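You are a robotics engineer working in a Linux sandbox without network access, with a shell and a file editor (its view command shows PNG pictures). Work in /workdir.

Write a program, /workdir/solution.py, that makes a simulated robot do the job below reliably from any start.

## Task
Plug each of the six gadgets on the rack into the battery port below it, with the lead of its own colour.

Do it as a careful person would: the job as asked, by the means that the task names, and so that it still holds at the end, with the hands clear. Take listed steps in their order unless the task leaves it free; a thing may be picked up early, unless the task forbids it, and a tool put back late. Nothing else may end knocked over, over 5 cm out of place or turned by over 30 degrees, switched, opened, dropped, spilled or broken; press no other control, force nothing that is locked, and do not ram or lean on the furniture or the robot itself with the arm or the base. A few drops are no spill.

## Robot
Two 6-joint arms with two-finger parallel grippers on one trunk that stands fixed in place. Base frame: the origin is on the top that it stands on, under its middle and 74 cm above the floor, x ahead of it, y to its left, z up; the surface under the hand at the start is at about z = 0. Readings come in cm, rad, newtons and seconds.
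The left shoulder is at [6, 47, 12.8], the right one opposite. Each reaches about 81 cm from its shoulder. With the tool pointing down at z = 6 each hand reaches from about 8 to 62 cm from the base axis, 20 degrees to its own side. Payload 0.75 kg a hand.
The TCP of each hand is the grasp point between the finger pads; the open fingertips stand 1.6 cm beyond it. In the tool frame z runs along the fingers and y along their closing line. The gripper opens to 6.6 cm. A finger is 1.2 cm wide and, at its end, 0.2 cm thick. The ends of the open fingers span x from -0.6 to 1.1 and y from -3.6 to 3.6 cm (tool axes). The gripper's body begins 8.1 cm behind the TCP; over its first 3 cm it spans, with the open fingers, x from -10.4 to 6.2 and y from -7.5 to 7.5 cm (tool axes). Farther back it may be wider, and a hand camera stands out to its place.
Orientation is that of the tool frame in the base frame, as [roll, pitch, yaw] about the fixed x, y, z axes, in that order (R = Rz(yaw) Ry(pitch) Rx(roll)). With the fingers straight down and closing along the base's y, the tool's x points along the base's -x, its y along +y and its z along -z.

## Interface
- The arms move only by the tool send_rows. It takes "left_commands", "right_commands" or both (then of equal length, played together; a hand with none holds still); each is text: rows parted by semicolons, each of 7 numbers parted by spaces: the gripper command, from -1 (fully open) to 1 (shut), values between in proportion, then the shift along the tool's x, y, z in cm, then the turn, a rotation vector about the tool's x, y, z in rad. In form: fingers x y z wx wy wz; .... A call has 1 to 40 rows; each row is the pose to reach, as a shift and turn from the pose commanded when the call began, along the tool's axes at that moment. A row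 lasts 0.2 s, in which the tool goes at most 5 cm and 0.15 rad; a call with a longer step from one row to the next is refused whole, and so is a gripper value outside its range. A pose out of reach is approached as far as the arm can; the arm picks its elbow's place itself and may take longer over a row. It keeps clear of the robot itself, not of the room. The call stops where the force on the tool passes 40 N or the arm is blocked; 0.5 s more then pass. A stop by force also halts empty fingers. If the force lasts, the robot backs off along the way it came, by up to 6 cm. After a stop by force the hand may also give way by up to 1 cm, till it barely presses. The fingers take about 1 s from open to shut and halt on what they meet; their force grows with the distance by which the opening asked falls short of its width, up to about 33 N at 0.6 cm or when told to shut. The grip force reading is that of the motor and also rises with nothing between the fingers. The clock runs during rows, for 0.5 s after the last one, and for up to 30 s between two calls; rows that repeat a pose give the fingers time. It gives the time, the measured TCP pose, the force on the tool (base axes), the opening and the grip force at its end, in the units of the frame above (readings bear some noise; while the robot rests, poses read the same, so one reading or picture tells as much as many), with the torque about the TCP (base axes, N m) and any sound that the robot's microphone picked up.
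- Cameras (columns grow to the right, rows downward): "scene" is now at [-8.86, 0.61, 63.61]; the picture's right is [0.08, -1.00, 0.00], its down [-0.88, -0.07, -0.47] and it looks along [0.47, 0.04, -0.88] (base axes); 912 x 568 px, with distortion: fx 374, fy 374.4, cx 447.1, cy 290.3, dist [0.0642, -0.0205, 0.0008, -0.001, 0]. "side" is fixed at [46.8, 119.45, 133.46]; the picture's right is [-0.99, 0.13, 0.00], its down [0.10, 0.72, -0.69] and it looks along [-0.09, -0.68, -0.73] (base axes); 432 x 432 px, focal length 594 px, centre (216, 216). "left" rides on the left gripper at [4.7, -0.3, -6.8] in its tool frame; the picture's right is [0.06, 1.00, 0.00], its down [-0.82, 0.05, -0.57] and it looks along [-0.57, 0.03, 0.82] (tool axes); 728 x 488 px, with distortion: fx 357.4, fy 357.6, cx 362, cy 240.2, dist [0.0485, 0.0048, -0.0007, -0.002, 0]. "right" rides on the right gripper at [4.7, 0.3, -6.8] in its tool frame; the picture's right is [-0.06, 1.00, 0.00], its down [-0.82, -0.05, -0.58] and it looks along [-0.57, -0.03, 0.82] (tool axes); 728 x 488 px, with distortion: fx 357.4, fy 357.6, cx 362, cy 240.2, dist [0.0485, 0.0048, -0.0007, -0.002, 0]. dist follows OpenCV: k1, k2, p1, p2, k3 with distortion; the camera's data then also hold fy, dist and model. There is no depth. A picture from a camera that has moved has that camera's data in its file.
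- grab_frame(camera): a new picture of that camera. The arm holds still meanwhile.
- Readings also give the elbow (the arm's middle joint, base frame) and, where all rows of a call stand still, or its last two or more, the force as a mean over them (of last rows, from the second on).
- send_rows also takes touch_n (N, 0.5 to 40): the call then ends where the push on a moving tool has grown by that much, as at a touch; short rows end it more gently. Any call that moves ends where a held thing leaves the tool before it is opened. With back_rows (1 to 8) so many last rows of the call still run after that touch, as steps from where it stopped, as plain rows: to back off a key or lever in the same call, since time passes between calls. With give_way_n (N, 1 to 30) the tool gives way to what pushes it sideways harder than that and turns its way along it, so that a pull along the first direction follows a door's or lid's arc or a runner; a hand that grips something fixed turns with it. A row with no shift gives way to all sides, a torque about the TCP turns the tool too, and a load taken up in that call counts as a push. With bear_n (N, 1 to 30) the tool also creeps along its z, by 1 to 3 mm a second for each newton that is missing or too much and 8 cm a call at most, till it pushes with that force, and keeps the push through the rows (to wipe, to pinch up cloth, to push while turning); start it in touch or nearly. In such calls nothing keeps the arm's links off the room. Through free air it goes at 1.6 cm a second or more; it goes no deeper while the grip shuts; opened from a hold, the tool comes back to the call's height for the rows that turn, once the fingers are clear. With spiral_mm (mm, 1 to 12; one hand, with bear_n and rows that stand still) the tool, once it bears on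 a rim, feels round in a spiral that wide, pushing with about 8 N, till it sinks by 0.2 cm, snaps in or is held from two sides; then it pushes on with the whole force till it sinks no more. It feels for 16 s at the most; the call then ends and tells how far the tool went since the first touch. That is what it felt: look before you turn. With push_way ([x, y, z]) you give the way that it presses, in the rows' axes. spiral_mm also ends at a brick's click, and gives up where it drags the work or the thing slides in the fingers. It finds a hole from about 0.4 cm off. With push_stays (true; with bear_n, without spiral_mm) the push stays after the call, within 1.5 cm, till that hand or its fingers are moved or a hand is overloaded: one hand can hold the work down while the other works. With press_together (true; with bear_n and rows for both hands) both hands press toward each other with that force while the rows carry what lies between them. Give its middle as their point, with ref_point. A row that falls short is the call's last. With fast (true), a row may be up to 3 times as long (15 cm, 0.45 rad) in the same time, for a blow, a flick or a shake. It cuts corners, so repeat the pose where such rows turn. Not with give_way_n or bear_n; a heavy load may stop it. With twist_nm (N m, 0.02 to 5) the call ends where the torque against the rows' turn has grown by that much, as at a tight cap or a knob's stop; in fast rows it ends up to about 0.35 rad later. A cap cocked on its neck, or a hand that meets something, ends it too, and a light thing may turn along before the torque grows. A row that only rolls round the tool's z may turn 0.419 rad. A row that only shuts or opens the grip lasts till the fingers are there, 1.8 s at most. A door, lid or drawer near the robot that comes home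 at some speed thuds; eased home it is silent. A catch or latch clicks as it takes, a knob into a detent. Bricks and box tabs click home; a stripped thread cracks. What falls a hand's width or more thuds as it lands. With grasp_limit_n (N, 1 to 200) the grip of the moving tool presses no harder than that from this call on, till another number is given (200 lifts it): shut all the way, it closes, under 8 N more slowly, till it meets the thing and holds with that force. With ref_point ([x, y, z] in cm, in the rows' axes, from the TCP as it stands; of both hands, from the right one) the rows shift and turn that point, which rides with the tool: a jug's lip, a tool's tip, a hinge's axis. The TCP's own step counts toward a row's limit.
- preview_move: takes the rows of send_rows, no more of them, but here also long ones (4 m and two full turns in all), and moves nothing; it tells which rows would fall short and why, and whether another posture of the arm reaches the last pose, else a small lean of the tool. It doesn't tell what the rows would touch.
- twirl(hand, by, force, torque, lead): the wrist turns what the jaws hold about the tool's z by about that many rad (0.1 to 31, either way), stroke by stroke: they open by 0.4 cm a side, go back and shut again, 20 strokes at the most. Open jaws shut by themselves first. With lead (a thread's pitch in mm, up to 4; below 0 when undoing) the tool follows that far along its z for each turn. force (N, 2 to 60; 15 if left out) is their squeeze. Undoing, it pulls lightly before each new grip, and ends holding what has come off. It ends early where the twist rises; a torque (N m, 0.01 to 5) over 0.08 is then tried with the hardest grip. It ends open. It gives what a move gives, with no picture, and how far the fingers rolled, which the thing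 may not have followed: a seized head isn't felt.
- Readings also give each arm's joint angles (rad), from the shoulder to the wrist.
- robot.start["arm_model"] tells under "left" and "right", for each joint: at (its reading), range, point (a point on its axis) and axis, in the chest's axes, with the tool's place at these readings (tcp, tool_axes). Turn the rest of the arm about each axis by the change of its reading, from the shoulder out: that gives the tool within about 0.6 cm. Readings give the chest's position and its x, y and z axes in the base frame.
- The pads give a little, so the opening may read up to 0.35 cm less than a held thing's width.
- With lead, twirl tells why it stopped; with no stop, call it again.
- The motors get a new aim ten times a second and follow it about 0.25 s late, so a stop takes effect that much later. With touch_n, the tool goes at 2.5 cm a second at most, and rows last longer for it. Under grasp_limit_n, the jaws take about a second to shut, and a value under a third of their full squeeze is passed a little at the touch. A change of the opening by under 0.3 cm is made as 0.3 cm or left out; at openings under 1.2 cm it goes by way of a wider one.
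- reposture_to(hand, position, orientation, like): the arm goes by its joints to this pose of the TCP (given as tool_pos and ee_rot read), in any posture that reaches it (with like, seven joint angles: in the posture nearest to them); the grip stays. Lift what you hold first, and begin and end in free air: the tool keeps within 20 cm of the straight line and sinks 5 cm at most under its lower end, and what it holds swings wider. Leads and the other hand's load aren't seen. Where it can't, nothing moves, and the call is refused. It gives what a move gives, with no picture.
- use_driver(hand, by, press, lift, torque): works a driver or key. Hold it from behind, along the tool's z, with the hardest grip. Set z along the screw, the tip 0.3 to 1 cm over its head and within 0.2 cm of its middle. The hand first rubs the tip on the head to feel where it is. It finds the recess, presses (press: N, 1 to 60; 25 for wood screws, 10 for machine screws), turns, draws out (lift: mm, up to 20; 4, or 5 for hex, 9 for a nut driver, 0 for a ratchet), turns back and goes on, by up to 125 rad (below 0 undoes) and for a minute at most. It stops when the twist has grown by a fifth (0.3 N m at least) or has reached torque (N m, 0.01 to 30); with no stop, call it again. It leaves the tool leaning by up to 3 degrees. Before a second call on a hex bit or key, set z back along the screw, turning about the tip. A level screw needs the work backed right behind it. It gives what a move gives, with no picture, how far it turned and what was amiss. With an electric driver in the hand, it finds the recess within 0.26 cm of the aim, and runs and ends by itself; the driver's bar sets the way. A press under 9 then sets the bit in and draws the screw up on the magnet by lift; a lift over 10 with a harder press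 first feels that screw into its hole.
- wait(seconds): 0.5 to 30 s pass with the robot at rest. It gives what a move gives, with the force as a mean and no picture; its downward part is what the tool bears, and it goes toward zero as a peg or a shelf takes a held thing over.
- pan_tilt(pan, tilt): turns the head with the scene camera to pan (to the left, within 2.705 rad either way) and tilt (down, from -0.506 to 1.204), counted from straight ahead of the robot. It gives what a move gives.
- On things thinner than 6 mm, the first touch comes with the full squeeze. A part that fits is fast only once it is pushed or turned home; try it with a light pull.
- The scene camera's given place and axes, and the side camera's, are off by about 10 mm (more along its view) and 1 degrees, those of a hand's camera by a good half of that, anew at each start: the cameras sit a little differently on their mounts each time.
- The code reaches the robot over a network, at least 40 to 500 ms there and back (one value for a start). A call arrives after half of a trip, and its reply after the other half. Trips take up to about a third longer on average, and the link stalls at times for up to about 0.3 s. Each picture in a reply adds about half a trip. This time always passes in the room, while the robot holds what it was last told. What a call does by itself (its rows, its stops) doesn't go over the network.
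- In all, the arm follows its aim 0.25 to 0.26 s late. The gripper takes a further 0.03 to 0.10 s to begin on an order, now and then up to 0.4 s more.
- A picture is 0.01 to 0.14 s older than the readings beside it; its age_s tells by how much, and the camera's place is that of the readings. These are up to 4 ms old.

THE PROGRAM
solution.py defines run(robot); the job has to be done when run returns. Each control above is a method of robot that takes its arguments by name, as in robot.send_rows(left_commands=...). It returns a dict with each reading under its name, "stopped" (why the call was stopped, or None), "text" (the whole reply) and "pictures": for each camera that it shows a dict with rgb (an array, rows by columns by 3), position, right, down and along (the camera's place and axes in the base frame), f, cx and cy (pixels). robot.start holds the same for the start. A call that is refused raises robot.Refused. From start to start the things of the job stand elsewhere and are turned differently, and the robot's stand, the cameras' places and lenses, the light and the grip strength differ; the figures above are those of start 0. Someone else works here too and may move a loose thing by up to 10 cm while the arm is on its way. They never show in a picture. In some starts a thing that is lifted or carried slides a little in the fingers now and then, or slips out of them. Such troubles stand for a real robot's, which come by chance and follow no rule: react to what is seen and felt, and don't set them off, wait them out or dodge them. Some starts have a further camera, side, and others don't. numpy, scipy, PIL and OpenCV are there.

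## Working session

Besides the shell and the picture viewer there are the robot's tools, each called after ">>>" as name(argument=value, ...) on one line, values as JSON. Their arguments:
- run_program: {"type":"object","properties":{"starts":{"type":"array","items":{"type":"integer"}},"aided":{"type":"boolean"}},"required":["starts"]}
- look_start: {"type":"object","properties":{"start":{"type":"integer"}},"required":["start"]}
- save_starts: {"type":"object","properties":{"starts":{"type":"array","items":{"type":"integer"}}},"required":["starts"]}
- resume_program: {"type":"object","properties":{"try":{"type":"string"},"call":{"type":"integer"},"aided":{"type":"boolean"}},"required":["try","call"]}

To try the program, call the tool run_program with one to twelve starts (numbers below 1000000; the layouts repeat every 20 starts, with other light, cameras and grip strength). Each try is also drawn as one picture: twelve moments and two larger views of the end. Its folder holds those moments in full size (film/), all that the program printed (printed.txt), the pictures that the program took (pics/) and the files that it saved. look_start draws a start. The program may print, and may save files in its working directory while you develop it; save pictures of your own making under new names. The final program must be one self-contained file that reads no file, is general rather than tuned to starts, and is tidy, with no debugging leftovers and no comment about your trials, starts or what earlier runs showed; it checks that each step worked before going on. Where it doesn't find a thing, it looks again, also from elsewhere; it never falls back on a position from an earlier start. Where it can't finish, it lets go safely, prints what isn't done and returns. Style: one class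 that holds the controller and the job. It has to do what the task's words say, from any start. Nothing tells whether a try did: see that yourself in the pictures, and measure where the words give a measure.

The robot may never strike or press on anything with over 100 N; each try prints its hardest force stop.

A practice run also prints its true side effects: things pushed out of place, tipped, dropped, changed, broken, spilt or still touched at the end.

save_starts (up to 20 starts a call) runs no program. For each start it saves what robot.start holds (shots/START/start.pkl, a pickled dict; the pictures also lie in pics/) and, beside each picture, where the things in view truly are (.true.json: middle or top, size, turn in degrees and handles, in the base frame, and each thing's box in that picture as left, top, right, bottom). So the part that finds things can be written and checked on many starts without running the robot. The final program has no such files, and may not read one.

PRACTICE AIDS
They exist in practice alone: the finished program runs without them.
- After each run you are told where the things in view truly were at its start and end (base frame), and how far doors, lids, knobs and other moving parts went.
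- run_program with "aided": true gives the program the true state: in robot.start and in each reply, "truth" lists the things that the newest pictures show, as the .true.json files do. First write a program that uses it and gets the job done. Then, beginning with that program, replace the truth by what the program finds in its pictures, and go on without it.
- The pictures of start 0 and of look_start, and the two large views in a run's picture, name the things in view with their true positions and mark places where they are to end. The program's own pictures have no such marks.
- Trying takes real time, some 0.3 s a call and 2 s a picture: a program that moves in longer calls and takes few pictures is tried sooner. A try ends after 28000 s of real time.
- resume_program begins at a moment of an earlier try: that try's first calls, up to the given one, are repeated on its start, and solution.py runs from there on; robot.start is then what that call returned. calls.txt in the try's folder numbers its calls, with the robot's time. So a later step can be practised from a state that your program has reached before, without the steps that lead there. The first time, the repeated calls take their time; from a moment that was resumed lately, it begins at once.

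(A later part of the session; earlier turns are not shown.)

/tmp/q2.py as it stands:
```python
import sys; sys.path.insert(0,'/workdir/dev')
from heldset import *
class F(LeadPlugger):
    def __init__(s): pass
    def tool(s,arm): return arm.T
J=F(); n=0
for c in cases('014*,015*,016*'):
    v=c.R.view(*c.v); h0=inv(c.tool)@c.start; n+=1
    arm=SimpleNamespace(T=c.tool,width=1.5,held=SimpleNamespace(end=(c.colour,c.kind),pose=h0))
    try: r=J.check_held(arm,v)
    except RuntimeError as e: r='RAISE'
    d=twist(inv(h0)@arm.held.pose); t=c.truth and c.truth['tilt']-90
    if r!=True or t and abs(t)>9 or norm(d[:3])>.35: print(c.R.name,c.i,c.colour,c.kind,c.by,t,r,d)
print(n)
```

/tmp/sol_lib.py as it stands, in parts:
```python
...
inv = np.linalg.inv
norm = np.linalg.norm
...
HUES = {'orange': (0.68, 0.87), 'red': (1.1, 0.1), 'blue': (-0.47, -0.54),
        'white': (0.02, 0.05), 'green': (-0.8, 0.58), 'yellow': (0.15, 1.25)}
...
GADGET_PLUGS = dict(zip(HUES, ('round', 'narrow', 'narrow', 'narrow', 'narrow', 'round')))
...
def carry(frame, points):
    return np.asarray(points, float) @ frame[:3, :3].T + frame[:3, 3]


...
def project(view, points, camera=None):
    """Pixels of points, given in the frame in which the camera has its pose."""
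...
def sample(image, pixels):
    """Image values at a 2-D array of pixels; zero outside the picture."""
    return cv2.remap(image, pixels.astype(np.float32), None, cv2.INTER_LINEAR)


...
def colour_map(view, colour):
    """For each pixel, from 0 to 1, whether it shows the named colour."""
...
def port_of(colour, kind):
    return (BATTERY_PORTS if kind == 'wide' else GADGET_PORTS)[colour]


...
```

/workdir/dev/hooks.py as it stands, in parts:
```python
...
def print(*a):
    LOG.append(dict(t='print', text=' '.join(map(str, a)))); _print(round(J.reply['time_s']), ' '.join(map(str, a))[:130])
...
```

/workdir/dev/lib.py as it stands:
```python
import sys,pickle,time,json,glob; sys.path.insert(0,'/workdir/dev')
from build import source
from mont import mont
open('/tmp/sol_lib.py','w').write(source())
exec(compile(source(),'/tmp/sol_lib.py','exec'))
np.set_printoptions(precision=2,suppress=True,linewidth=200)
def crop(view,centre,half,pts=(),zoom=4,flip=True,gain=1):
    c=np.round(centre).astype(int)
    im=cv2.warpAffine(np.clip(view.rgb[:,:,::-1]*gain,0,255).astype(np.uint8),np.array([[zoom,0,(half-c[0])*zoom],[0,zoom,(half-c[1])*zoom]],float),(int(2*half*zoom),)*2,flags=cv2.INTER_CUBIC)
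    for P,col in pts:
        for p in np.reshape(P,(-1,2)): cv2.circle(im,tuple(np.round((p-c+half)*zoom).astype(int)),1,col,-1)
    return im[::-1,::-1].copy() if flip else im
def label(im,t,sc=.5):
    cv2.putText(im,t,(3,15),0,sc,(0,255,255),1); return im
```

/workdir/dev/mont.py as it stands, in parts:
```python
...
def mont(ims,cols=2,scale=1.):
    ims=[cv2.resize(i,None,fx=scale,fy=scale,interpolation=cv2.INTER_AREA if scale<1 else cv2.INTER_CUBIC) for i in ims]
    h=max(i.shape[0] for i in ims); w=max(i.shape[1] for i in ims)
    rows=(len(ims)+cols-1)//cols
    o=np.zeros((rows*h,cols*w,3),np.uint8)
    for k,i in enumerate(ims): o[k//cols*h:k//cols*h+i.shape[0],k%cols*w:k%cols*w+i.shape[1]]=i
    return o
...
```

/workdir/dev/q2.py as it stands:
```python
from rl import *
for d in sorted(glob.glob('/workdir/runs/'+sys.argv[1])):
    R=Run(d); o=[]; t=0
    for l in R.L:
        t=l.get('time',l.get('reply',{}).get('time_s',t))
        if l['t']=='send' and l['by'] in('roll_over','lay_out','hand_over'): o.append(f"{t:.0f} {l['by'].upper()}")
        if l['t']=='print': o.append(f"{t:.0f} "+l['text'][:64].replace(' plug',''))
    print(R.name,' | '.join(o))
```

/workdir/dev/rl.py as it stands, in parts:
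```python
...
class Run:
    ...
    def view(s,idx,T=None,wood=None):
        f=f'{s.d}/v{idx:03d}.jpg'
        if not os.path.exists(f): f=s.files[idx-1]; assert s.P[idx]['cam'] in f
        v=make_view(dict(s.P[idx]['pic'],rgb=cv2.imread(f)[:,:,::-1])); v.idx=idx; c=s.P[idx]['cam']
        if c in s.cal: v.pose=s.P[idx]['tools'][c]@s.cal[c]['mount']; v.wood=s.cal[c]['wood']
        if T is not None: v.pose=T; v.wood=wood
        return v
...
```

>>> run_program(starts=[80,81,82,83,85,87,88,89,90,91,95,78], aided=true)

```text
start 80: the program ran to its end; ended at 1443 s after 738 calls; force stops 0; side effects: none; picture: runs/022_start80/film.png
truly, at the start (base frame, cm): orange lead middle [32.2, 26.7, 0.9]; orange wide plug middle [45.9, 27.8, 1.2], turned -90.0 degrees; orange round plug middle [38.4, 25.0, 1.2], turned -90.0 degrees; red lead middle [34.2, -36.7, 0.9]; red wide plug middle [47.9, -35.6, 1.2], turned -90.0 degrees; red narrow plug middle [40.2, -38.4, 1.2], turned -90.0 degrees; blue lead middle [32.2, 38.9, 0.9]; blue wide plug middle [46.0, 40.0, 1.2], turned -90.0 degrees; blue narrow plug middle [38.2, 37.2, 1.2], turned -90.0 degrees; white lead middle [34.2, -42.7, 0.9]; white wide plug middle [47.9, -41.7, 1.2], turned -90.0 degrees; white narrow plug middle [40.2, -44.5, 1.2], turned -90.0 degrees; green lead middle [32.2, 32.9, 0.9]; green wide plug middle [46.0, 33.9, 1.2], turned -90.0 degrees; green narrow plug middle [38.2, 31.1, 1.2], turned -90.0 degrees; yellow lead middle [34.2, -30.6, 0.9]
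truly, at the end (base frame, cm): orange lead middle [27.4, 16.3, 4.2]; orange wide plug middle [34.5, 18.0, 3.0], turned -93.0 degrees; orange round plug middle [38.4, 17.8, 8.9], turned -92.0 degrees; red lead middle [26.0, 9.3, 1.8]; red wide plug middle [34.3, 11.6, 3.0], turned -94.0 degrees; red narrow plug middle [22.5, 7.6, 0.8], turned -145.0 degrees; blue lead middle [27.4, 1.2, 3.7]; blue wide plug middle [34.0, 4.1, 3.0], turned -95.0 degrees; blue narrow plug middle [37.7, 3.6, 7.9], turned -88.0 degrees; white lead middle [24.7, 8.3, 2.6]; white wide plug middle [26.9, -0.5, 0.9], turned 136.0 degrees; white narrow plug middle [29.0, 0.7, 0.6], turned 15.0 degrees; green lead middle [22.7, -14.1, 3.2]; green wide plug middle [33.5, -10.8, 2.9], turned 93.0 degrees; green narrow plug middle [26.5, -9.8, 0.7], turned 104.0 degrees; yellow lead middle [26.8, -20.7, 4.1]
351 green wide plug: DROP at [-6. -9. 42.]
363 green wide plug: it lies among the plugged leads
389 green wide plug: it has slid in the fingers
578 green narrow plug: it has slid in the fingers
623 green narrow plug: the right hand has not arrived
651 green narrow plug: the fingers shut to 1.09 cm on it
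670 green narrow plug: it has moved
702 white wide plug: DROP at [ -4. -11.  44.]
718 white wide plug: it is not to be seen
783 white wide plug: it is not to be seen
794 white wide plug: it is not to be seen
1126 green wide plug: it is not to be seen
1137 green wide plug: it is not to be seen
1150 green wide plug: it is not to be seen
1161 green wide plug: it is not to be seen
1176 white wide plug: it is not to be seen
1191 white wide plug: it lies among the plugged leads
1202 white wide plug: the right hand cannot reach [-5.7  3.9 11.1]
1218 white wide plug: the right hand cannot reach [-5.9  6.1  6.1]
1281 red narrow plug: it or the rack gives way
1346 red narrow plug: it or the rack gives way
1403 red narrow plug: it or the rack gives way
1433 red narrow plug: the fingers shut to 1.09 cm on it
1443 Not plugged in: orange wide plug, red narrow plug, white wide plug, white narrow plug, green wide plug, green narrow plug

start 81: the program ran to its end; ended at 1008 s after 531 calls; force stops 0; side effects: none; picture: runs/022_start81/film.png
truly, at the start (base frame, cm): orange lead middle [25.0, 34.4, 0.9]; orange wide plug middle [38.7, 33.4, 1.2], turned -99.0 degrees; orange round plug middle [30.8, 31.8, 1.2], turned -99.0 degrees; red lead middle [25.8, -32.0, 0.9]; red wide plug middle [39.5, -30.3, 1.2], turned -87.0 degrees; red narrow plug middle [31.9, -33.4, 1.2], turned -87.0 degrees; blue lead middle [26.8, 46.5, 0.9]; blue wide plug middle [40.6, 45.5, 1.2], turned -99.0 degrees; blue narrow plug middle [32.5, 43.9, 1.2], turned -99.0 degrees; white lead middle [26.1, -38.0, 0.9]; white wide plug middle [39.8, -36.4, 1.2], turned -87.0 degrees; white narrow plug middle [32.2, -39.5, 1.2], turned -87.0 degrees; green lead middle [25.9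, 40.5, 0.9]; green wide plug middle [39.6, 39.4, 1.2], turned -99.0 degrees; green narrow plug middle [31.6, 37.8, 1.2], turned -99.0 degrees; yellow lead middle [25.5, -25.9, 0.9]
truly, at the end (base frame, cm): orange lead middle [25.1, 20.7, 9.2]; orange wide plug middle [29.9, 21.3, 3.0], turned 88.0 degrees; orange round plug middle [33.8, 21.3, 8.8], turned 90.0 degrees; red lead middle [23.3, 12.0, 3.7]; red wide plug middle [30.0, 14.9, 3.0], turned -92.0 degrees; red narrow plug middle [33.6, 14.8, 7.9], turned -86.0 degrees; blue lead middle [23.4, 3.8, 3.6]; blue wide plug middle [29.9, 7.3, 3.0], turned -92.0 degrees; blue narrow plug middle [33.6, 6.8, 7.9], turned -80.0 degrees; white lead middle [23.1, -2.3, 3.8]; white wide plug middle [29.8, 0.1, 3.0], turned -94.0 degrees; white narrow plug middle [33.6, -0.3, 8.1], turned -85.0 degrees; green lead middle [23.4, -10.1, 3.5]; green wide plug middle [29.9, -7.3, 3.0], turned -92.0 degrees; green narrow plug middle [33.6, -7.5, 7.9], turned -87.0 degrees; yellow lead middle [23.4, -17.5, 4.1]
487 white wide plug: DROP at [-4. -5. 43.]
503 white wide plug: it is not to be seen
812 orange wide plug: DROP at [-5. 20. 44.]
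1007 All six gadgets are plugged in.

start 82: the program ran to its end; ended at 918 s after 499 calls; force stops 0; side effects: none; picture: runs/022_start82/film.png
truly, at the start (base frame, cm): orange lead middle [33.8, 17.7, 0.9]; orange wide plug middle [47.4, 19.7, 1.2], turned -86.0 degrees; orange round plug middle [40.1, 16.4, 1.2], turned -86.0 degrees; red lead middle [31.2, -46.0, 0.9]; red wide plug middle [45.0, -45.8, 1.2], turned -94.0 degrees; red narrow plug middle [37.1, -48.1, 1.2], turned -94.0 degrees; blue lead middle [33.0, 29.9, 0.9]; blue wide plug middle [46.6, 31.8, 1.2], turned -86.0 degrees; blue narrow plug middle [39.1, 28.5, 1.2], turned -86.0 degrees; white lead middle [30.8, -52.0, 0.9]; white wide plug middle [44.6, -51.9, 1.2], turned -94.0 degrees; white narrow plug middle [36.7, -54.2, 1.2], turned -94.0 degrees; green lead middle [33.4, 23.8, 0.9]; green wide plug middle [47.0, 25.8, 1.2], turned -86.0 degrees; green narrow plug middle [39.5, 22.5, 1.2], turned -86.0 degrees; yellow lead middle [31.7, -39.9, 0.9]
truly, at the end (base frame, cm): orange lead middle [26.3, 2.7, 4.3]; orange wide plug middle [32.7, 6.0, 3.0], turned -88.0 degrees; orange round plug middle [36.6, 6.2, 8.8], turned -86.0 degrees; red lead middle [26.6, -3.5, 3.6]; red wide plug middle [33.1, -0.3, 3.0], turned -90.0 degrees; red narrow plug middle [36.8, -0.2, 7.9], turned -84.0 degrees; blue lead middle [27.1, -11.3, 3.9]; blue wide plug middle [33.6, -8.0, 3.0], turned -88.0 degrees; blue narrow plug middle [37.3, -8.0, 7.9], turned -82.0 degrees; white lead middle [27.9, -18.6, 3.7]; white wide plug middle [34.0, -15.2, 3.0], turned -91.0 degrees; white narrow plug middle [37.8, -15.3, 8.1], turned -84.0 degrees; green lead middle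 [28.5, -20.1, 2.9]; green wide plug middle [34.6, -22.7, 3.0], turned 97.0 degrees; green narrow plug middle [38.2, -22.2, 7.8], turned 88.0 degrees; yellow lead middle [28.8, -33.2, 4.1]
212 green wide plug: DROP at [-6.  7. 44.]
471 blue wide plug: DROP at [-5. 25. 43.]
917 All six gadgets are plugged in.

start 83: the program ran to its end; ended at 1310 s after 684 calls; force stops 0; side effects: none; picture: runs/022_start83/film.png
truly, at the start (base frame, cm): orange lead middle [26.5, 30.6, 0.9]; orange wide plug middle [40.2, 32.4, 1.2], turned -87.0 degrees; orange round plug middle [32.8, 29.2, 1.2], turned -87.0 degrees; red lead middle [28.0, -32.1, 0.9]; red wide plug middle [41.8, -32.0, 1.2], turned -94.0 degrees; red narrow plug middle [33.9, -34.3, 1.2], turned -94.0 degrees; blue lead middle [25.9, 42.9, 0.9]; blue wide plug middle [39.6, 44.6, 1.2], turned -87.0 degrees; blue narrow plug middle [32.0, 41.4, 1.2], turned -87.0 degrees; white lead middle [27.6, -38.1, 0.9]; white wide plug middle [41.4, -38.1, 1.2], turned -94.0 degrees; white narrow plug middle [33.5, -40.3, 1.2], turned -94.0 degrees; green lead middle [26.2, 36.8, 0.9]; green wide plug middle [39.9, 38.5, 1.2], turned -87.0 degrees; green narrow plug middle [32.3, 35.3, 1.2], turned -87.0 degrees; yellow lead middle [28.5, -26.0, 0.9]
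truly, at the end (base frame, cm): orange lead middle [21.6, 17.5, 4.3]; orange wide plug middle [28.2, 20.6, 3.0], turned -91.0 degrees; orange round plug middle [32.0, 20.5, 8.8], turned -89.0 degrees; red lead middle [21.6, 11.4, 3.7]; red wide plug middle [28.3, 14.2, 3.0], turned -92.0 degrees; red narrow plug middle [32.0, 14.1, 7.9], turned -87.0 degrees; blue lead middle [21.6, 4.1, 3.6]; blue wide plug middle [28.4, 6.6, 3.0], turned -90.0 degrees; blue narrow plug middle [32.1, 6.4, 7.9], turned -86.0 degrees; white lead middle [20.0, -6.9, 2.1]; white wide plug middle [28.5, -0.8, 3.0], turned -90.0 degrees; white narrow plug middle [23.4, -2.0, 1.1], turned -41.0 degrees; green lead middle [20.4, -6.5, 2.9]; green wide plug middle [28.4, -8.2, 2.8], turned 95.0 degrees; green narrow plug middle [17.6, -10.3, 0.7], turned 9.0 degrees; yellow lead middle [22.4, -18.7, 4.0]
323 green wide plug: DROP at [ -6. -13.  41.]
334 green wide plug: it lies among the plugged leads
353 green wide plug: the fingers shut to 1.58 cm on it
548 green narrow plug: it or the rack gives way
740 green narrow plug: it has slid in the fingers
773 green narrow plug: it has moved
795 green narrow plug: it has moved
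828 white wide plug: DROP at [ -5. -34.  43.]
1239 green narrow plug: it has moved
1275 green narrow plug: stopped in row 35 (right hand): the arm was blocked (hand on something outside); the commanded pose is now the 
1292 green narrow plug: the right hand cannot reach [-11.7 -10.7  10.6]
1304 green narrow plug: the right hand cannot reach [-11.8 -10.7  10.6]
1310 Not plugged in: green narrow plug

start 85: the program ran to its end; ended at 908 s after 511 calls; force stops 1, the hardest at 41 N; side effects: none; picture: runs/022_start85/film.png
truly, at the start (base frame, cm): orange lead middle [32.1, 27.5, 0.9]; orange wide plug middle [45.8, 29.1, 1.2], turned -88.0 degrees; orange round plug middle [38.3, 26.0, 1.2], turned -88.0 degrees; red lead middle [32.8, -37.2, 0.9]; red wide plug middle [46.5, -36.5, 1.2], turned -92.0 degrees; red narrow plug middle [38.7, -39.1, 1.2], turned -92.0 degrees; blue lead middle [31.7, 39.8, 0.9]; blue wide plug middle [45.4, 41.3, 1.2], turned -88.0 degrees; blue narrow plug middle [37.8, 38.2, 1.2], turned -88.0 degrees; white lead middle [32.6, -43.2, 0.9]; white wide plug middle [46.4, -42.6, 1.2], turned -92.0 degrees; white narrow plug middle [38.5, -45.2, 1.2], turned -92.0 degrees; green lead middle [31.9, 33.7, 0.9]; green wide plug middle [45.6, 35.2, 1.2], turned -88.0 degrees; green narrow plug middle [38.0, 32.1, 1.2], turned -88.0 degrees; yellow lead middle [32.9, -31.1, 0.9]
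truly, at the end (base frame, cm): orange lead middle [26.7, 12.9, 4.4]; orange wide plug middle [33.3, 15.9, 3.0], turned -91.0 degrees; orange round plug middle [37.1, 15.8, 8.9], turned -91.0 degrees; red lead middle [26.3, 7.0, 3.8]; red wide plug middle [33.2, 9.5, 3.0], turned -92.0 degrees; red narrow plug middle [36.9, 9.3, 7.9], turned -88.0 degrees; blue lead middle [28.2, -0.5, 8.3]; blue wide plug middle [33.1, 1.9, 3.0], turned 88.0 degrees; blue narrow plug middle [36.8, 1.7, 7.9], turned 90.0 degrees; white lead middle [26.4, -8.3, 4.1]; white wide plug middle [33.0, -5.5, 3.0], turned -92.0 degrees; white narrow plug middle [36.7, -5.6, 8.1], turned -89.0 degrees; green lead middle [26.4, -15.7, 3.6]; green wide plug middle [32.9, -12.6, 3.0], turned -95.0 degrees; green narrow plug middle [36.5, -13.0, 7.9], turned -87.0 degrees; yellow lead middle [26.3, -22.9, 4.2]
314 green wide plug: DROP at [-5. 35. 44.]
328 green wide plug: stopped in row 4 (left hand): the force on the tool passed its limit at 41 N (the readings are from after the sto
345 green wide plug: the fingers shut to 1.59 cm on it
622 blue wide plug: DROP at [-5.  3. 44.]
907 All six gadgets are plugged in.

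start 87: the program ran to its end; ended at 1049 s after 562 calls; force stops 0; side effects: none; picture: runs/022_start87/film.png
truly, at the start (base frame, cm): orange lead middle [31.0, 26.8, 0.9]; orange wide plug middle [44.8, 27.5, 1.2], turned -92.0 degrees; orange round plug middle [37.1, 24.9, 1.2], turned -92.0 degrees; red lead middle [34.9, -37.2, 0.9]; red wide plug middle [48.6, -35.7, 1.2], turned -89.0 degrees; red narrow plug middle [40.9, -38.7, 1.2], turned -88.0 degrees; blue lead middle [31.4, 39.1, 0.9]; blue wide plug middle [45.2, 39.6, 1.2], turned -92.0 degrees; blue narrow plug middle [37.4, 37.1, 1.2], turned -92.0 degrees; white lead middle [35.1, -43.2, 0.9]; white wide plug middle [48.8, -41.8, 1.2], turned -89.0 degrees; white narrow plug middle [41.1, -44.8, 1.2], turned -88.0 degrees; green lead middle [31.2, 33.0, 0.9]; green wide plug middle [45.0, 33.5, 1.2], turned -92.0 degrees; green narrow plug middle [37.1, 31.0, 1.2], turned -92.0 degrees; yellow lead middle [34.7, -31.1, 0.9]
truly, at the end (base frame, cm): orange lead middle [28.7, 14.1, 4.5]; orange wide plug middle [35.6, 16.5, 3.0], turned -94.0 degrees; orange round plug middle [39.4, 16.1, 8.9], turned -93.0 degrees; red lead middle [21.6, 9.8, 0.8]; red wide plug middle [35.1, 10.1, 2.9], turned -96.0 degrees; red narrow plug middle [24.7, 13.0, 1.1], turned -100.0 degrees; blue lead middle [29.6, 5.7, 4.8]; blue wide plug middle [34.6, 2.4, 3.0], turned -91.0 degrees; blue narrow plug middle [38.4, 2.4, 7.9], turned -94.0 degrees; white lead middle [27.6, -7.6, 4.1]; white wide plug middle [34.2, -4.7, 3.0], turned -97.0 degrees; white narrow plug middle [37.9, -5.3, 8.1], turned -90.0 degrees; green lead middle [27.2, -14.9, 3.5]; green wide plug middle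 [33.8, -12.0, 3.0], turned -96.0 degrees; green narrow plug middle [37.4, -12.5, 7.9], turned -89.0 degrees; yellow lead middle [26.6, -22.1, 4.2]
462 white wide plug: DROP at [ -5. -39.  43.]
596 blue wide plug: DROP at [-5.  2. 37.]
607 blue wide plug: it lies among the plugged leads
628 blue wide plug: it has slid in the fingers
650 blue wide plug: the fingers shut to 0.0 cm on it
851 blue wide plug: it lies among the plugged leads
862 blue wide plug: it lies among the plugged leads
990 blue narrow plug: the fingers shut to 1.08 cm on it
1049 Not plugged in: red narrow plug

start 88: the program ran to its end; ended at 792 s after 446 calls; force stops 0; side effects: none; picture: runs/022_start88/film.png
truly, at the start (base frame, cm): orange lead middle [33.6, 28.3, 0.9]; orange wide plug middle [47.3, 29.8, 1.2], turned -88.0 degrees; orange round plug middle [39.8, 26.8, 1.2], turned -88.0 degrees; red lead middle [33.4, -36.8, 0.9]; red wide plug middle [47.0, -34.4, 1.2], turned -85.0 degrees; red narrow plug middle [39.6, -37.9, 1.2], turned -85.0 degrees; blue lead middle [33.2, 40.6, 0.9]; blue wide plug middle [47.0, 42.0, 1.2], turned -88.0 degrees; blue narrow plug middle [39.3, 39.0, 1.2], turned -88.0 degrees; white lead middle [34.0, -42.8, 0.9]; white wide plug middle [47.6, -40.5, 1.2], turned -85.0 degrees; white narrow plug middle [40.1, -44.0, 1.2], turned -85.0 degrees; green lead middle [33.4, 34.5, 0.9]; green wide plug middle [47.1, 35.9, 1.2], turned -88.0 degrees; green narrow plug middle [39.5, 32.9, 1.2], turned -88.0 degrees; yellow lead middle [32.8, -30.7, 0.9]
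truly, at the end (base frame, cm): orange lead middle [24.8, 13.1, 4.6]; orange wide plug middle [31.3, 16.2, 3.0], turned -90.0 degrees; orange round plug middle [35.3, 16.3, 8.8], turned -87.0 degrees; red lead middle [24.5, 8.6, 3.7]; red wide plug middle [31.7, 9.8, 3.0], turned -90.0 degrees; red narrow plug middle [35.4, 9.9, 7.9], turned -87.0 degrees; blue lead middle [25.5, -0.8, 3.9]; blue wide plug middle [32.0, 2.2, 3.0], turned -89.0 degrees; blue narrow plug middle [35.8, 2.3, 7.9], turned -86.0 degrees; white lead middle [26.0, -8.5, 4.0]; white wide plug middle [32.4, -5.1, 3.0], turned -89.0 degrees; white narrow plug middle [36.1, -5.2, 8.1], turned -83.0 degrees; green lead middle [22.7, 12.9, 1.1]; green wide plug middle [30.8, 2.2, 1.1], turned -148.0 degrees; green narrow plug middle [23.2, 6.2, 0.7], turned -150.0 degrees; yellow lead middle [26.7, -23.0, 4.2]
327 green wide plug: DROP at [-6.  9. 44.]
340 green wide plug: it is not to be seen
352 green wide plug: the right hand cannot reach [-10.2   9.6   5.7]
366 green wide plug: it is not to be seen
486 blue wide plug: DROP at [-5. 41. 43.]
750 green wide plug: it is not to be seen
763 green wide plug: it is not to be seen
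774 green wide plug: the right hand cannot reach [-10.2   9.5   5.8]
787 green wide plug: it is not to be seen
792 Not plugged in: green wide plug, green narrow plug

start 89: the program ran to its end; ended at 1150 s after 612 calls; force stops 1, the hardest at 50 N; side effects: none; picture: runs/022_start89/film.png
truly, at the start (base frame, cm): orange lead middle [33.6, 27.0, 0.9]; orange wide plug middle [47.3, 28.4, 1.2], turned -89.0 degrees; orange round plug middle [39.8, 25.4, 1.2], turned -89.0 degrees; red lead middle [31.5, -37.1, 0.9]; red wide plug middle [45.2, -36.1, 1.2], turned -90.0 degrees; red narrow plug middle [37.5, -38.8, 1.2], turned -90.0 degrees; blue lead middle [33.3, 39.2, 0.9]; blue wide plug middle [47.0, 40.6, 1.2], turned -89.0 degrees; blue narrow plug middle [39.4, 37.6, 1.2], turned -89.0 degrees; white lead middle [31.4, -43.1, 0.9]; white wide plug middle [45.2, -42.2, 1.2], turned -90.0 degrees; white narrow plug middle [37.4, -44.9, 1.2], turned -90.0 degrees; green lead middle [33.5, 33.1, 0.9]; green wide plug middle [47.2, 34.5, 1.2], turned -89.0 degrees; green narrow plug middle [39.5, 31.5, 1.2], turned -89.0 degrees; yellow lead middle [31.5, -31.0, 0.9]
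truly, at the end (base frame, cm): orange lead middle [24.1, 11.6, 4.4]; orange wide plug middle [30.4, 15.2, 3.0], turned -86.0 degrees; orange round plug middle [34.2, 15.4, 8.9], turned -83.0 degrees; red lead middle [24.6, 5.3, 3.8]; red wide plug middle [31.0, 8.9, 3.0], turned -87.0 degrees; red narrow plug middle [34.7, 9.0, 7.9], turned -83.0 degrees; blue lead middle [29.4, -11.8, 5.4]; blue wide plug middle [27.8, -4.4, 0.9], turned 34.0 degrees; blue narrow plug middle [36.8, -8.7, 7.0], turned -19.0 degrees; white lead middle [18.8, -3.3, 1.7]; white wide plug middle [31.3, -6.8, 0.9], turned 124.0 degrees; white narrow plug middle [22.9, -8.0, 0.7], turned -51.0 degrees; green lead middle [26.7, -16.6, 3.6]; green wide plug middle [33.0, -13.3, 3.0], turned -87.0 degrees; green narrow plug middle [36.7, -13.1, 7.9], turned -83.0 degrees; yellow lead middle [27.4, -24.0, 4.1]
400 white wide plug: DROP at [-6. -5. 31.]
418 white wide plug: it is not to be seen
438 white wide plug: the fingers shut to 1.08 cm on it
459 white wide plug: it is not to be seen
490 blue wide plug: DROP at [-5.  6. 43.]
511 blue wide plug: the fingers shut to 1.13 cm on it
534 blue wide plug: the fingers shut to 1.08 cm on it
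559 blue wide plug: the fingers shut to 1.1 cm on it
990 white wide plug: it has slid in the fingers
1024 white wide plug: it is not to be seen
1041 white wide plug: it is not to be seen
1057 white wide plug: it is not to be seen
1079 blue wide plug: it is not to be seen
1101 blue wide plug: it is not to be seen
1121 blue wide plug: the fingers shut to 1.08 cm on it
1146 blue wide plug: it is not to be seen
1150 Not plugged in: blue wide plug, blue narrow plug, white wide plug, white narrow plug, yellow wide plug

start 90: the program ran to its end; ended at 1024 s after 555 calls; force stops 0; side effects: none; picture: runs/022_start90/film.png
truly, at the start (base frame, cm): orange lead middle [31.5, 27.2, 0.9]; orange wide plug middle [45.2, 28.8, 1.2], turned -88.0 degrees; orange round plug middle [37.7, 25.7, 1.2], turned -88.0 degrees; red lead middle [35.5, -37.3, 0.9]; red wide plug middle [49.2, -36.6, 1.2], turned -92.0 degrees; red narrow plug middle [41.4, -39.2, 1.2], turned -91.0 degrees; blue lead middle [31.0, 39.4, 0.9]; blue wide plug middle [44.7, 41.0, 1.2], turned -88.0 degrees; blue narrow plug middle [37.1, 37.9, 1.2], turned -88.0 degrees; white lead middle [35.3, -43.4, 0.9]; white wide plug middle [49.1, -42.7, 1.2], turned -92.0 degrees; white narrow plug middle [41.3, -45.3, 1.2], turned -91.0 degrees; green lead middle [31.2, 33.3, 0.9]; green wide plug middle [44.9, 34.9, 1.2], turned -88.0 degrees; green narrow plug middle [37.3, 31.8, 1.2], turned -88.0 degrees; yellow lead middle [35.6, -31.2, 0.9]
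truly, at the end (base frame, cm): orange lead middle [9.8, 19.4, 2.0]; orange wide plug middle [23.2, 17.5, 1.2], turned -173.0 degrees; orange round plug middle [14.8, 16.3, 0.7], turned -86.0 degrees; red lead middle [23.1, 5.9, 3.4]; red wide plug middle [29.0, 9.5, 3.0], turned -88.0 degrees; red narrow plug middle [32.8, 9.9, 7.9], turned -84.0 degrees; blue lead middle [23.4, -1.5, 3.7]; blue wide plug middle [29.7, 1.9, 3.0], turned -87.0 degrees; blue narrow plug middle [33.5, 2.2, 7.9], turned -82.0 degrees; white lead middle [24.2, -9.0, 4.1]; white wide plug middle [30.5, -5.4, 3.0], turned -86.0 degrees; white narrow plug middle [34.2, -5.2, 8.1], turned -83.0 degrees; green lead middle [24.9, -16.2, 3.4]; green wide plug middle [31.1, -12.7, 3.0], turned -86.0 degrees; green narrow plug middle [34.8, -12.7, 7.8], turned -77.0 degrees; yellow lead middle [25.8, -23.6, 3.9]
580 red wide plug: DROP at [ -5. -21.  44.]
588 red wide plug: it lies among the plugged leads
719 red narrow plug: the left hand cannot reach [-2.7 13.7 10.8]
739 red narrow plug: it has slid in the fingers
821 orange wide plug: DROP at [-5. 16. 43.]
842 orange wide plug: stopped in row 3 (left hand): the force on the tool changed by as much as was asked; the commanded pose now lies
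903 orange wide plug: it is not to be seen
919 orange wide plug: it is not to be seen
935 orange wide plug: it is not to be seen
951 orange wide plug: it is not to be seen
1003 orange wide plug: it is not to be seen
1019 orange wide plug: it is not to be seen
1024 Not plugged in: orange wide plug, orange round plug

start 91: the program ran to its end; ended at 1114 s after 589 calls; force stops 1, the hardest at 40 N; side effects: none; picture: runs/022_start91/film.png
truly, at the start (base frame, cm): orange lead middle [26.1, 24.1, 0.9]; orange wide plug middle [39.9, 24.0, 1.2], turned -95.0 degrees; orange round plug middle [32.1, 21.9, 1.2], turned -95.0 degrees; red lead middle [29.8, -41.0, 0.9]; red wide plug middle [43.5, -39.7, 1.2], turned -89.0 degrees; red narrow plug middle [35.8, -42.7, 1.2], turned -89.0 degrees; blue lead middle [27.1, 36.3, 0.9]; blue wide plug middle [40.9, 36.2, 1.2], turned -95.0 degrees; blue narrow plug middle [33.0, 34.0, 1.2], turned -95.0 degrees; white lead middle [29.9, -47.1, 0.9]; white wide plug middle [43.6, -45.8, 1.2], turned -89.0 degrees; white narrow plug middle [35.9, -48.8, 1.2], turned -89.0 degrees; green lead middle [26.6, 30.3, 0.9]; green wide plug middle [40.4, 30.1, 1.2], turned -95.0 degrees; green narrow plug middle [32.5, 28.0, 1.2], turned -95.0 degrees; yellow lead middle [29.7, -35.0, 0.9]
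truly, at the end (base frame, cm): orange lead middle [8.4, 11.8, 0.6]; orange wide plug middle [15.7, 0.2, 0.7], turned 53.0 degrees; orange round plug middle [18.1, 13.8, 0.8], turned 72.0 degrees; red lead middle [17.2, 6.1, 4.3]; red wide plug middle [22.3, 5.3, 1.7], turned -136.0 degrees; red narrow plug middle [26.3, 5.2, 7.9], turned -90.0 degrees; blue lead middle [19.1, -6.5, 2.4]; blue wide plug middle [22.5, -2.3, 3.0], turned -93.0 degrees; blue narrow plug middle [26.3, -2.4, 7.9], turned -90.0 degrees; white lead middle [8.6, -10.8, 0.9]; white wide plug middle [22.5, -9.7, 3.0], turned 90.0 degrees; white narrow plug middle [13.2, -9.3, 0.6], turned 82.0 degrees; green lead middle [16.6, -20.4, 3.1]; green wide plug middle [22.4, -16.9, 3.0], turned -94.0 degrees; green narrow plug middle [26.2, -17.2, 7.9], turned -88.0 degrees; yellow lead middle [15.9, -27.3, 4.2]
388 white wide plug: DROP at [-6. -5. 32.]
398 white wide plug: it lies among the plugged leads
418 white wide plug: the fingers shut to 0.17 cm on it
432 white wide plug: it is not to be seen
738 orange wide plug: DROP at [-11.  18.  15.]
756 orange wide plug: it is not to be seen
830 orange wide plug: stopped in row 11 (left hand): the force on the tool passed its limit at 40 N (the readings are from after the s
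855 orange wide plug: it is not to be seen
865 white wide plug: it lies among the plugged leads
874 white wide plug: it lies among the plugged leads
892 white wide plug: the fingers shut to 0.0 cm on it
969 white narrow plug: it is not to be seen
978 white narrow plug: it is not to be seen
986 white narrow plug: it is not to be seen
1000 white narrow plug: it has moved
1019 orange wide plug: it is not to be seen
1034 orange wide plug: it is not to be seen
1091 orange wide plug: it is not to be seen
1109 orange wide plug: it is not to be seen
1114 Not plugged in: orange wide plug, orange round plug, white narrow plug

start 95: the program ran to its end; ended at 1093 s after 546 calls; force stops 0; side effects: none; picture: runs/022_start95/film.png
truly, at the start (base frame, cm): orange lead middle [26.9, 18.5, 0.9]; orange wide plug middle [40.6, 19.4, 1.2], turned -91.0 degrees; orange round plug middle [33.0, 16.7, 1.2], turned -91.0 degrees; red lead middle [26.0, -47.1, 0.9]; red wide plug middle [39.7, -46.5, 1.2], turned -92.0 degrees; red narrow plug middle [31.9, -49.0, 1.2], turned -92.0 degrees; blue lead middle [27.0, 30.7, 0.9]; blue wide plug middle [40.8, 31.6, 1.2], turned -91.0 degrees; blue narrow plug middle [33.0, 28.9, 1.2], turned -91.0 degrees; white lead middle [25.7, -53.1, 0.9]; white wide plug middle [39.5, -52.6, 1.2], turned -92.0 degrees; white narrow plug middle [31.7, -55.1, 1.2], turned -92.0 degrees; green lead middle [27.0, 24.7, 0.9]; green wide plug middle [40.7, 25.5, 1.2], turned -91.0 degrees; green narrow plug middle [32.9, 22.8, 1.2], turned -91.0 degrees; yellow lead middle [26.2, -41.0, 0.9]
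truly, at the end (base frame, cm): orange lead middle [23.2, 5.6, 3.8]; orange wide plug middle [30.0, 7.8, 3.0], turned -99.0 degrees; orange round plug middle [33.8, 7.3, 8.8], turned -95.0 degrees; red lead middle [21.8, 1.2, 5.0]; red wide plug middle [29.4, 1.4, 3.0], turned -96.0 degrees; red narrow plug middle [33.0, 1.0, 7.9], turned -94.0 degrees; blue lead middle [27.8, -3.6, 2.7]; blue wide plug middle [22.1, -15.3, 1.3], turned 145.0 degrees; blue narrow plug middle [31.7, -7.0, 6.4], turned -141.0 degrees; white lead middle [22.9, -16.5, 2.4]; white wide plug middle [27.8, -13.4, 3.0], turned -97.0 degrees; white narrow plug middle [31.5, -14.0, 8.1], turned -93.0 degrees; green lead middle [16.9, -25.0, 2.6]; green wide plug middle [26.8, -20.9, 3.1], turned 90.0 degrees; green narrow plug middle [18.0, -19.9, 0.8], turned 118.0 degrees; yellow lead middle [19.6, -30.5, 4.1]
226 green wide plug: DROP at [-5. 22. 44.]
241 green wide plug: it is not to be seen
294 green wide plug: the right hand cannot reach [-9.9 -1.1 10.9]
304 green wide plug: the right hand cannot reach [-9.9 -1.2 10.7]
442 blue wide plug: DROP at [-6.  2. 43.]
454 blue wide plug: it lies among the plugged leads
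470 blue wide plug: it has moved
494 blue wide plug: it has slid in the fingers
954 green narrow plug: it has slid in the fingers
984 green narrow plug: it has slid in the fingers
1008 green narrow plug: it has slid in the fingers
1030 green narrow plug: the fingers shut to 0.0 cm on it
1042 blue wide plug: it lies among the plugged leads
1051 blue wide plug: it lies among the plugged leads
1061 blue wide plug: the right hand cannot reach [-5.9 -3.8 12.2]
1080 blue wide plug: the right hand cannot reach [-6.3 -4.8  3.1]
1092 Not plugged in: blue wide plug, blue narrow plug, green narrow plug

start 78: the program ran to its end; ended at 1268 s after 560 calls; force stops 1, the hardest at 49 N; side effects: none; picture: runs/022_start78/film.png
truly, at the start (base frame, cm): orange lead middle [34.2, 27.8, 0.9]; orange wide plug middle [48.0, 28.0, 1.2], turned -94.0 degrees; orange round plug middle [40.2, 25.7, 1.2], turned -94.0 degrees; red lead middle [32.4, -36.5, 0.9]; red wide plug middle [46.0, -34.5, 1.2], turned -86.0 degrees; red narrow plug middle [38.5, -37.8, 1.2], turned -86.0 degrees; blue lead middle [34.9, 40.0, 0.9]; blue wide plug middle [48.7, 40.2, 1.2], turned -94.0 degrees; blue narrow plug middle [40.8, 37.9, 1.2], turned -94.0 degrees; white lead middle [32.8, -42.5, 0.9]; white wide plug middle [46.4, -40.5, 1.2], turned -86.0 degrees; white narrow plug middle [38.9, -43.9, 1.2], turned -86.0 degrees; green lead middle [34.6, 34.0, 0.9]; green wide plug middle [48.3, 34.1, 1.2], turned -94.0 degrees; green narrow plug middle [40.5, 31.8, 1.2], turned -94.0 degrees; yellow lead middle [32.0, -30.4, 0.9]
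truly, at the end (base frame, cm): orange lead middle [30.1, 14.6, 10.1]; orange wide plug middle [34.5, 15.7, 3.0], turned 89.0 degrees; orange round plug middle [38.4, 15.6, 8.9], turned 91.0 degrees; red lead middle [27.9, 6.5, 3.6]; red wide plug middle [34.6, 9.3, 3.0], turned -93.0 degrees; red narrow plug middle [38.3, 9.3, 7.9], turned -86.0 degrees; blue lead middle [28.1, -1.3, 3.4]; blue wide plug middle [34.6, 1.7, 3.0], turned -92.0 degrees; blue narrow plug middle [38.3, 1.4, 7.9], turned -83.0 degrees; white lead middle [21.8, -2.7, 0.4]; white wide plug middle [34.7, -5.6, 2.9], turned -90.0 degrees; white narrow plug middle [24.6, -8.2, 0.6], turned -109.0 degrees; green lead middle [18.1, -5.9, 1.9]; green wide plug middle [30.8, -7.3, 0.9], turned -160.0 degrees; green narrow plug middle [23.5, -9.5, 0.7], turned -29.0 degrees; yellow lead middle [28.3, -23.3, 4.2]
424 green wide plug: DROP at [-10.  -4.  26.]
447 green wide plug: it is not to be seen
471 green wide plug: the fingers shut to 1.08 cm on it
497 green wide plug: it is not to be seen
622 white narrow plug: the left hand cannot reach the rack
658 white narrow plug: it has slid in the fingers
673 white narrow plug: it is not to be seen
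673 white narrow plug: it is not to be seen
910 orange wide plug: DROP at [-5. 19. 43.]
1099 green wide plug: it is not to be seen
1120 green wide plug: it is not to be seen
1144 green wide plug: the fingers shut to 1.08 cm on it
1170 green wide plug: it is not to be seen
1190 white narrow plug: it has moved
1215 white narrow plug: it has moved
1240 white narrow plug: it has moved
1260 white narrow plug: it has moved
1267 Not plugged in: white narrow plug, green wide plug, green narrow plug
```

```bash
cd /workdir && cp solution_v021.py solution.py && cd dev && cat > q4.py <<'E'
from rl import *
ims=[]
for d in sorted(glob.glob('/workdir/runs/'+sys.argv[1])):
    R=Run(d); want=None
    for l in R.L:
        if l['t']=='print' and 'DROP' in l['text']: want=l['text'].split()[0]
        if want and l['t']=='pic' and l['cam']!='scene':
            v=R.view(l['idx']); im=v.rgb[::-1,::-1,::-1].astype(np.uint8)[90:470,110:620].copy()
            F=[x for x in R.fits if x['views'][0][0]==l['idx'] and x['size'][1]==1.7]
            ims.append(label(im,f"{R.name} {l['idx']} {want} {max(x['share'] for x in F):.2f}",.8)); want=None
cv2.imwrite('/workdir/pics/h.png',mont(ims,6,.62))
E
python3 q4.py '022*'; grep -l "held thing le" /workdir/runs/*/printed.txt | while read f; do echo $f; grep "held thing le" $f | cut -c1-100; done
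```

```text
/workdir/runs/015_start54/printed.txt
300 yellow wide plug: stopped in row 5 (right hand): the held thing left the tool; the commanded pos
/workdir/runs/016_start71/printed.txt
846 orange wide plug: stopped in row 9 (left hand): the held thing left the tool; the commanded pose
/workdir/runs/020_start95/printed.txt
616 red wide plug: stopped in row 13 (right hand): the held thing left the tool; the commanded pose 
```

View /workdir/pics/h.png

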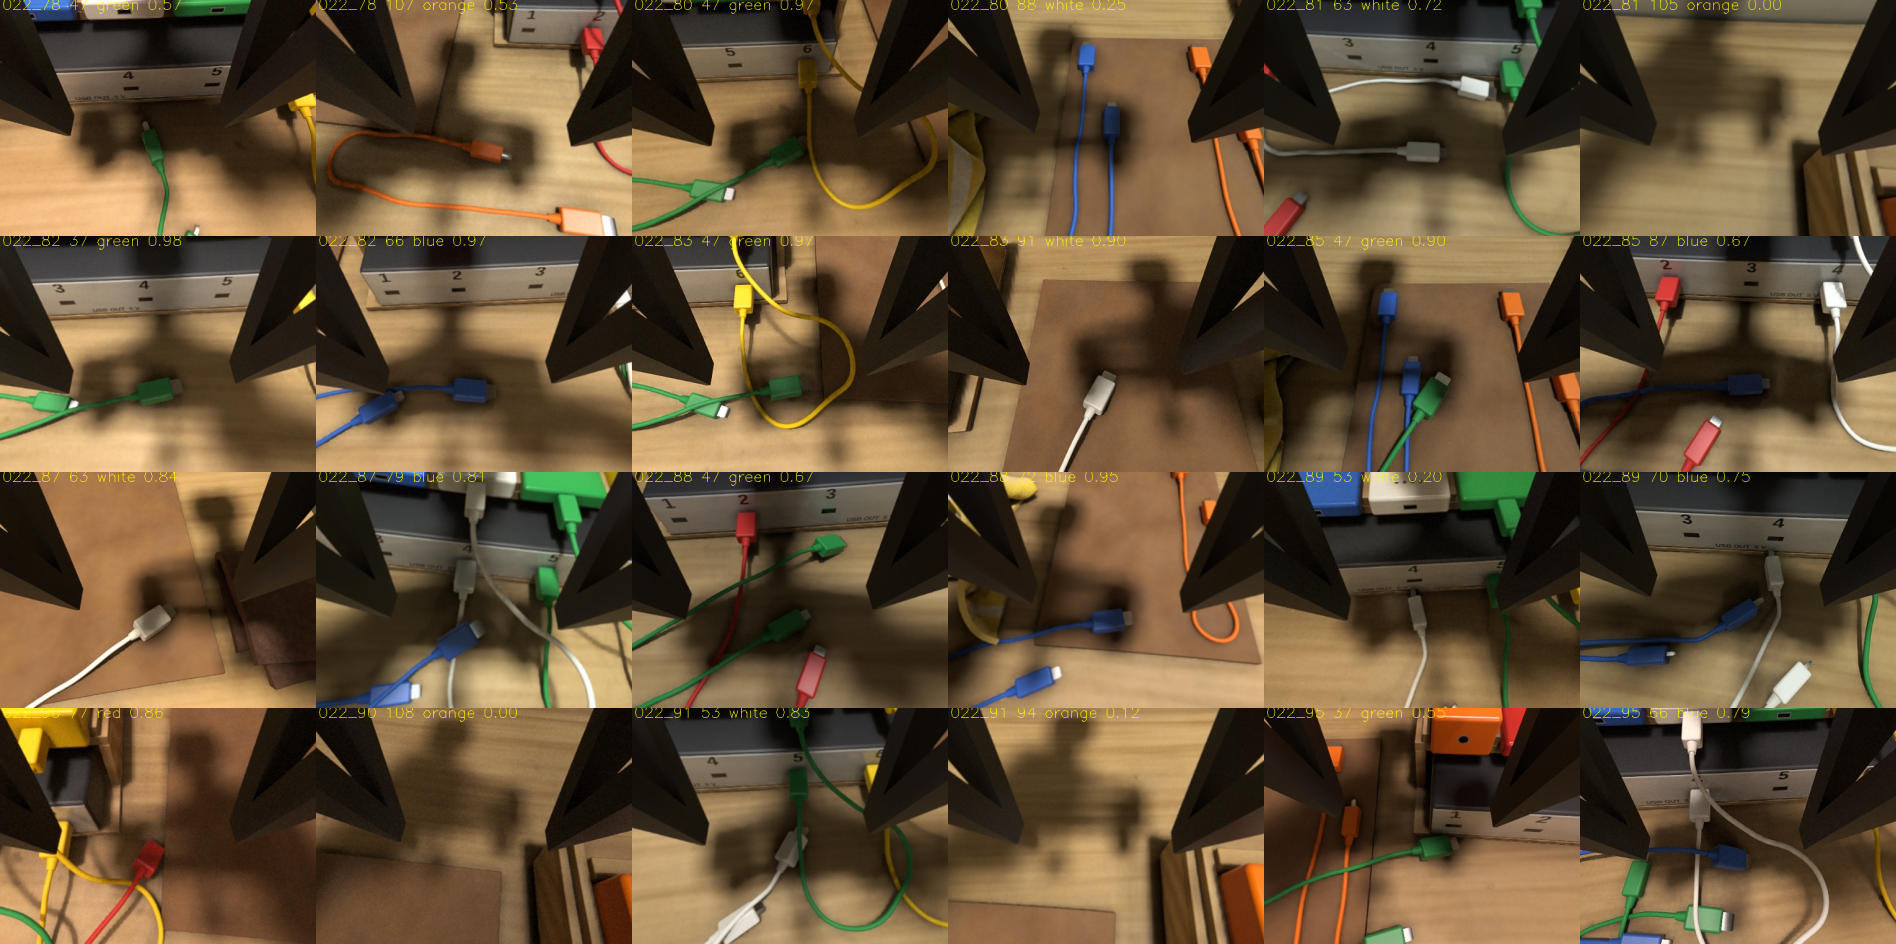

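```bash
cd /workdir/dev && cat > ver.py <<'E'
from rl import *
S=[]
for d in sorted(glob.glob('/workdir/runs/01[456]*')+glob.glob('/workdir/runs/02[02]*')):
    R=Run(d); O=[l for l in R.L if l['t']=='over']
    for l in O:
        P=R.P[l['idx']]
        if not all(abs(T[1,3])>33 and T[2,3]>20 for T in P['tools'].values()): continue
        v=R.view(l['idx'],l['pose'],l['wood']); lab={}
        for c in HUES:
            for k in('wide',GADGET_PLUGS[c]):
                t=P['truth'].get(f'{c} {k} plug')
                if t:
                    e=carry(inv(l['rack']),t['middle'] if 'middle' in t else t['middle_cm'])-port_of(c,k)+(1.7,0,0)
                    lab[c,k]=abs(e[2])<.35 and norm(e)<2.5
        S.append((R.name,l['idx'],l is O[-1],v.pose,v.wood,lab))
pickle.dump(S,open('/tmp/ver.pkl','wb')); print(len(S))
E
python3 - <<'E'
from rl import *
R=Run('022_start80'); print(list(R.P[18]['truth'].values())[1])
E
python3 ver.py; python3 q2.py '022*' | tr '|' '\n' | grep -E "^022|LAY_OUT" | cut -c1-20 | tr '\n' ' '
```

```text
{'name': 'orange wide plug', 'centre': [45.9, 27.8, 1.2], 'size': [1.7, 1.2, 4.5], 'yaw': -90.0, 'tilt': 90, 'foot_top_z': [0.6, 1.8]}
022_78 424 green wid 022_80 351 green wid 022_81 487 white wid 022_82 212 green wid 022_83 323 green wid 022_85 314 green wid 022_87 462 white wid 022_88 327 green wid 022_89 400 white wid 022_90 580 red wide: 022_91 388 white wid 022_95 226 green wid Traceback (most recent call last):
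  File "/workdir/dev/ver.py", line 13, in <module>
    e=carry(inv(l['rack']),t['middle'] if 'middle' in t else t['middle_cm'])-port_of(c,k)+(1.7,0,0)
                                                             ~^^^^^^^^^^^^^
KeyError: 'middle_cm'
```

```bash
cd /workdir/dev && sed -i "s/t\['middle'\] if 'middle' in t else t\['middle_cm'\]/t['centre']/" ver.py && python3 ver.py && cat > ver2.py <<'E'
from rl import *
S=pickle.load(open('/tmp/ver.pkl','rb')); out=[]; R=None
for name,idx,last,T,wood,lab in S:
    if not(last or name[:3] in('020','022') and idx%3==0): continue
    if R is None or R.name!=name: R=Run(name.replace('_','_start'))
    v=R.view(idx,T,wood)
    c=np.round(project(v,(0,0,4))).astype(int); x0,y0=max(0,c[0]-200),max(0,c[1]-70)
    v.rgb=v.rgb[y0:y0+160,x0:x0+400].copy(); v.centre=v.centre-(x0,y0)
    out.append((name,idx,last,v,lab))
pickle.dump(out,open('/tmp/ver2.pkl','wb')); print(len(out))
E
python3 ver2.py; cat > ver3.py <<'E'
from rl import *
def score(view,colour,kind):
    top = port_of(colour, kind) + np.array([[(x, y, 0.6) for x in (-2.3, -1.9, -1.5) for y in (-0.25, 0, 0.25)]])
    return sample(colour_map(view, colour), project(view, top)).mean()
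if len(sys.argv)>1: exec(open(sys.argv[1]).read())
A=[]
for name,idx,last,v,lab in pickle.load(open('/tmp/ver2.pkl','rb')):
    for (c,k),t in lab.items(): A.append((score(v,c,k),t,name,idx,c,k,v))
ims=[]
for t,sg in((True,1),(False,-1)):
    B=sorted([a for a in A if a[1]==t],key=lambda a:sg*a[0]); print(t,len(B),np.percentile([a[0] for a in B],[0,.5,1,2,5,50,95,98,99,99.5,100])); seen=set()
    for s,_,name,idx,c,k,v in B:
        if (name,c,k) in seen: continue
        seen.add((name,c,k)); p=port_of(c,k)
        ims.append(label(crop(v,project(v,p-(1.5,0,0)),28,[(project(v,p+[(-2.3,0,.6),(-1.5,0,.6),(0,0,0)]),(255,0,255))],4),f'{name} {c[0]}{k[0]} {s:.2f}'))
        if len(seen)==8: break
cv2.imwrite('/workdir/pics/h.png',mont(ims,8,1))
E
python3 ver3.py
```

```text
812
211
True 878 [0.   0.45 0.92 0.99 1.   1.   1.   1.   1.   1.   1.  ]
False 1232 [0.   0.   0.   0.   0.   0.   0.68 1.   1.   1.   1.  ]
```

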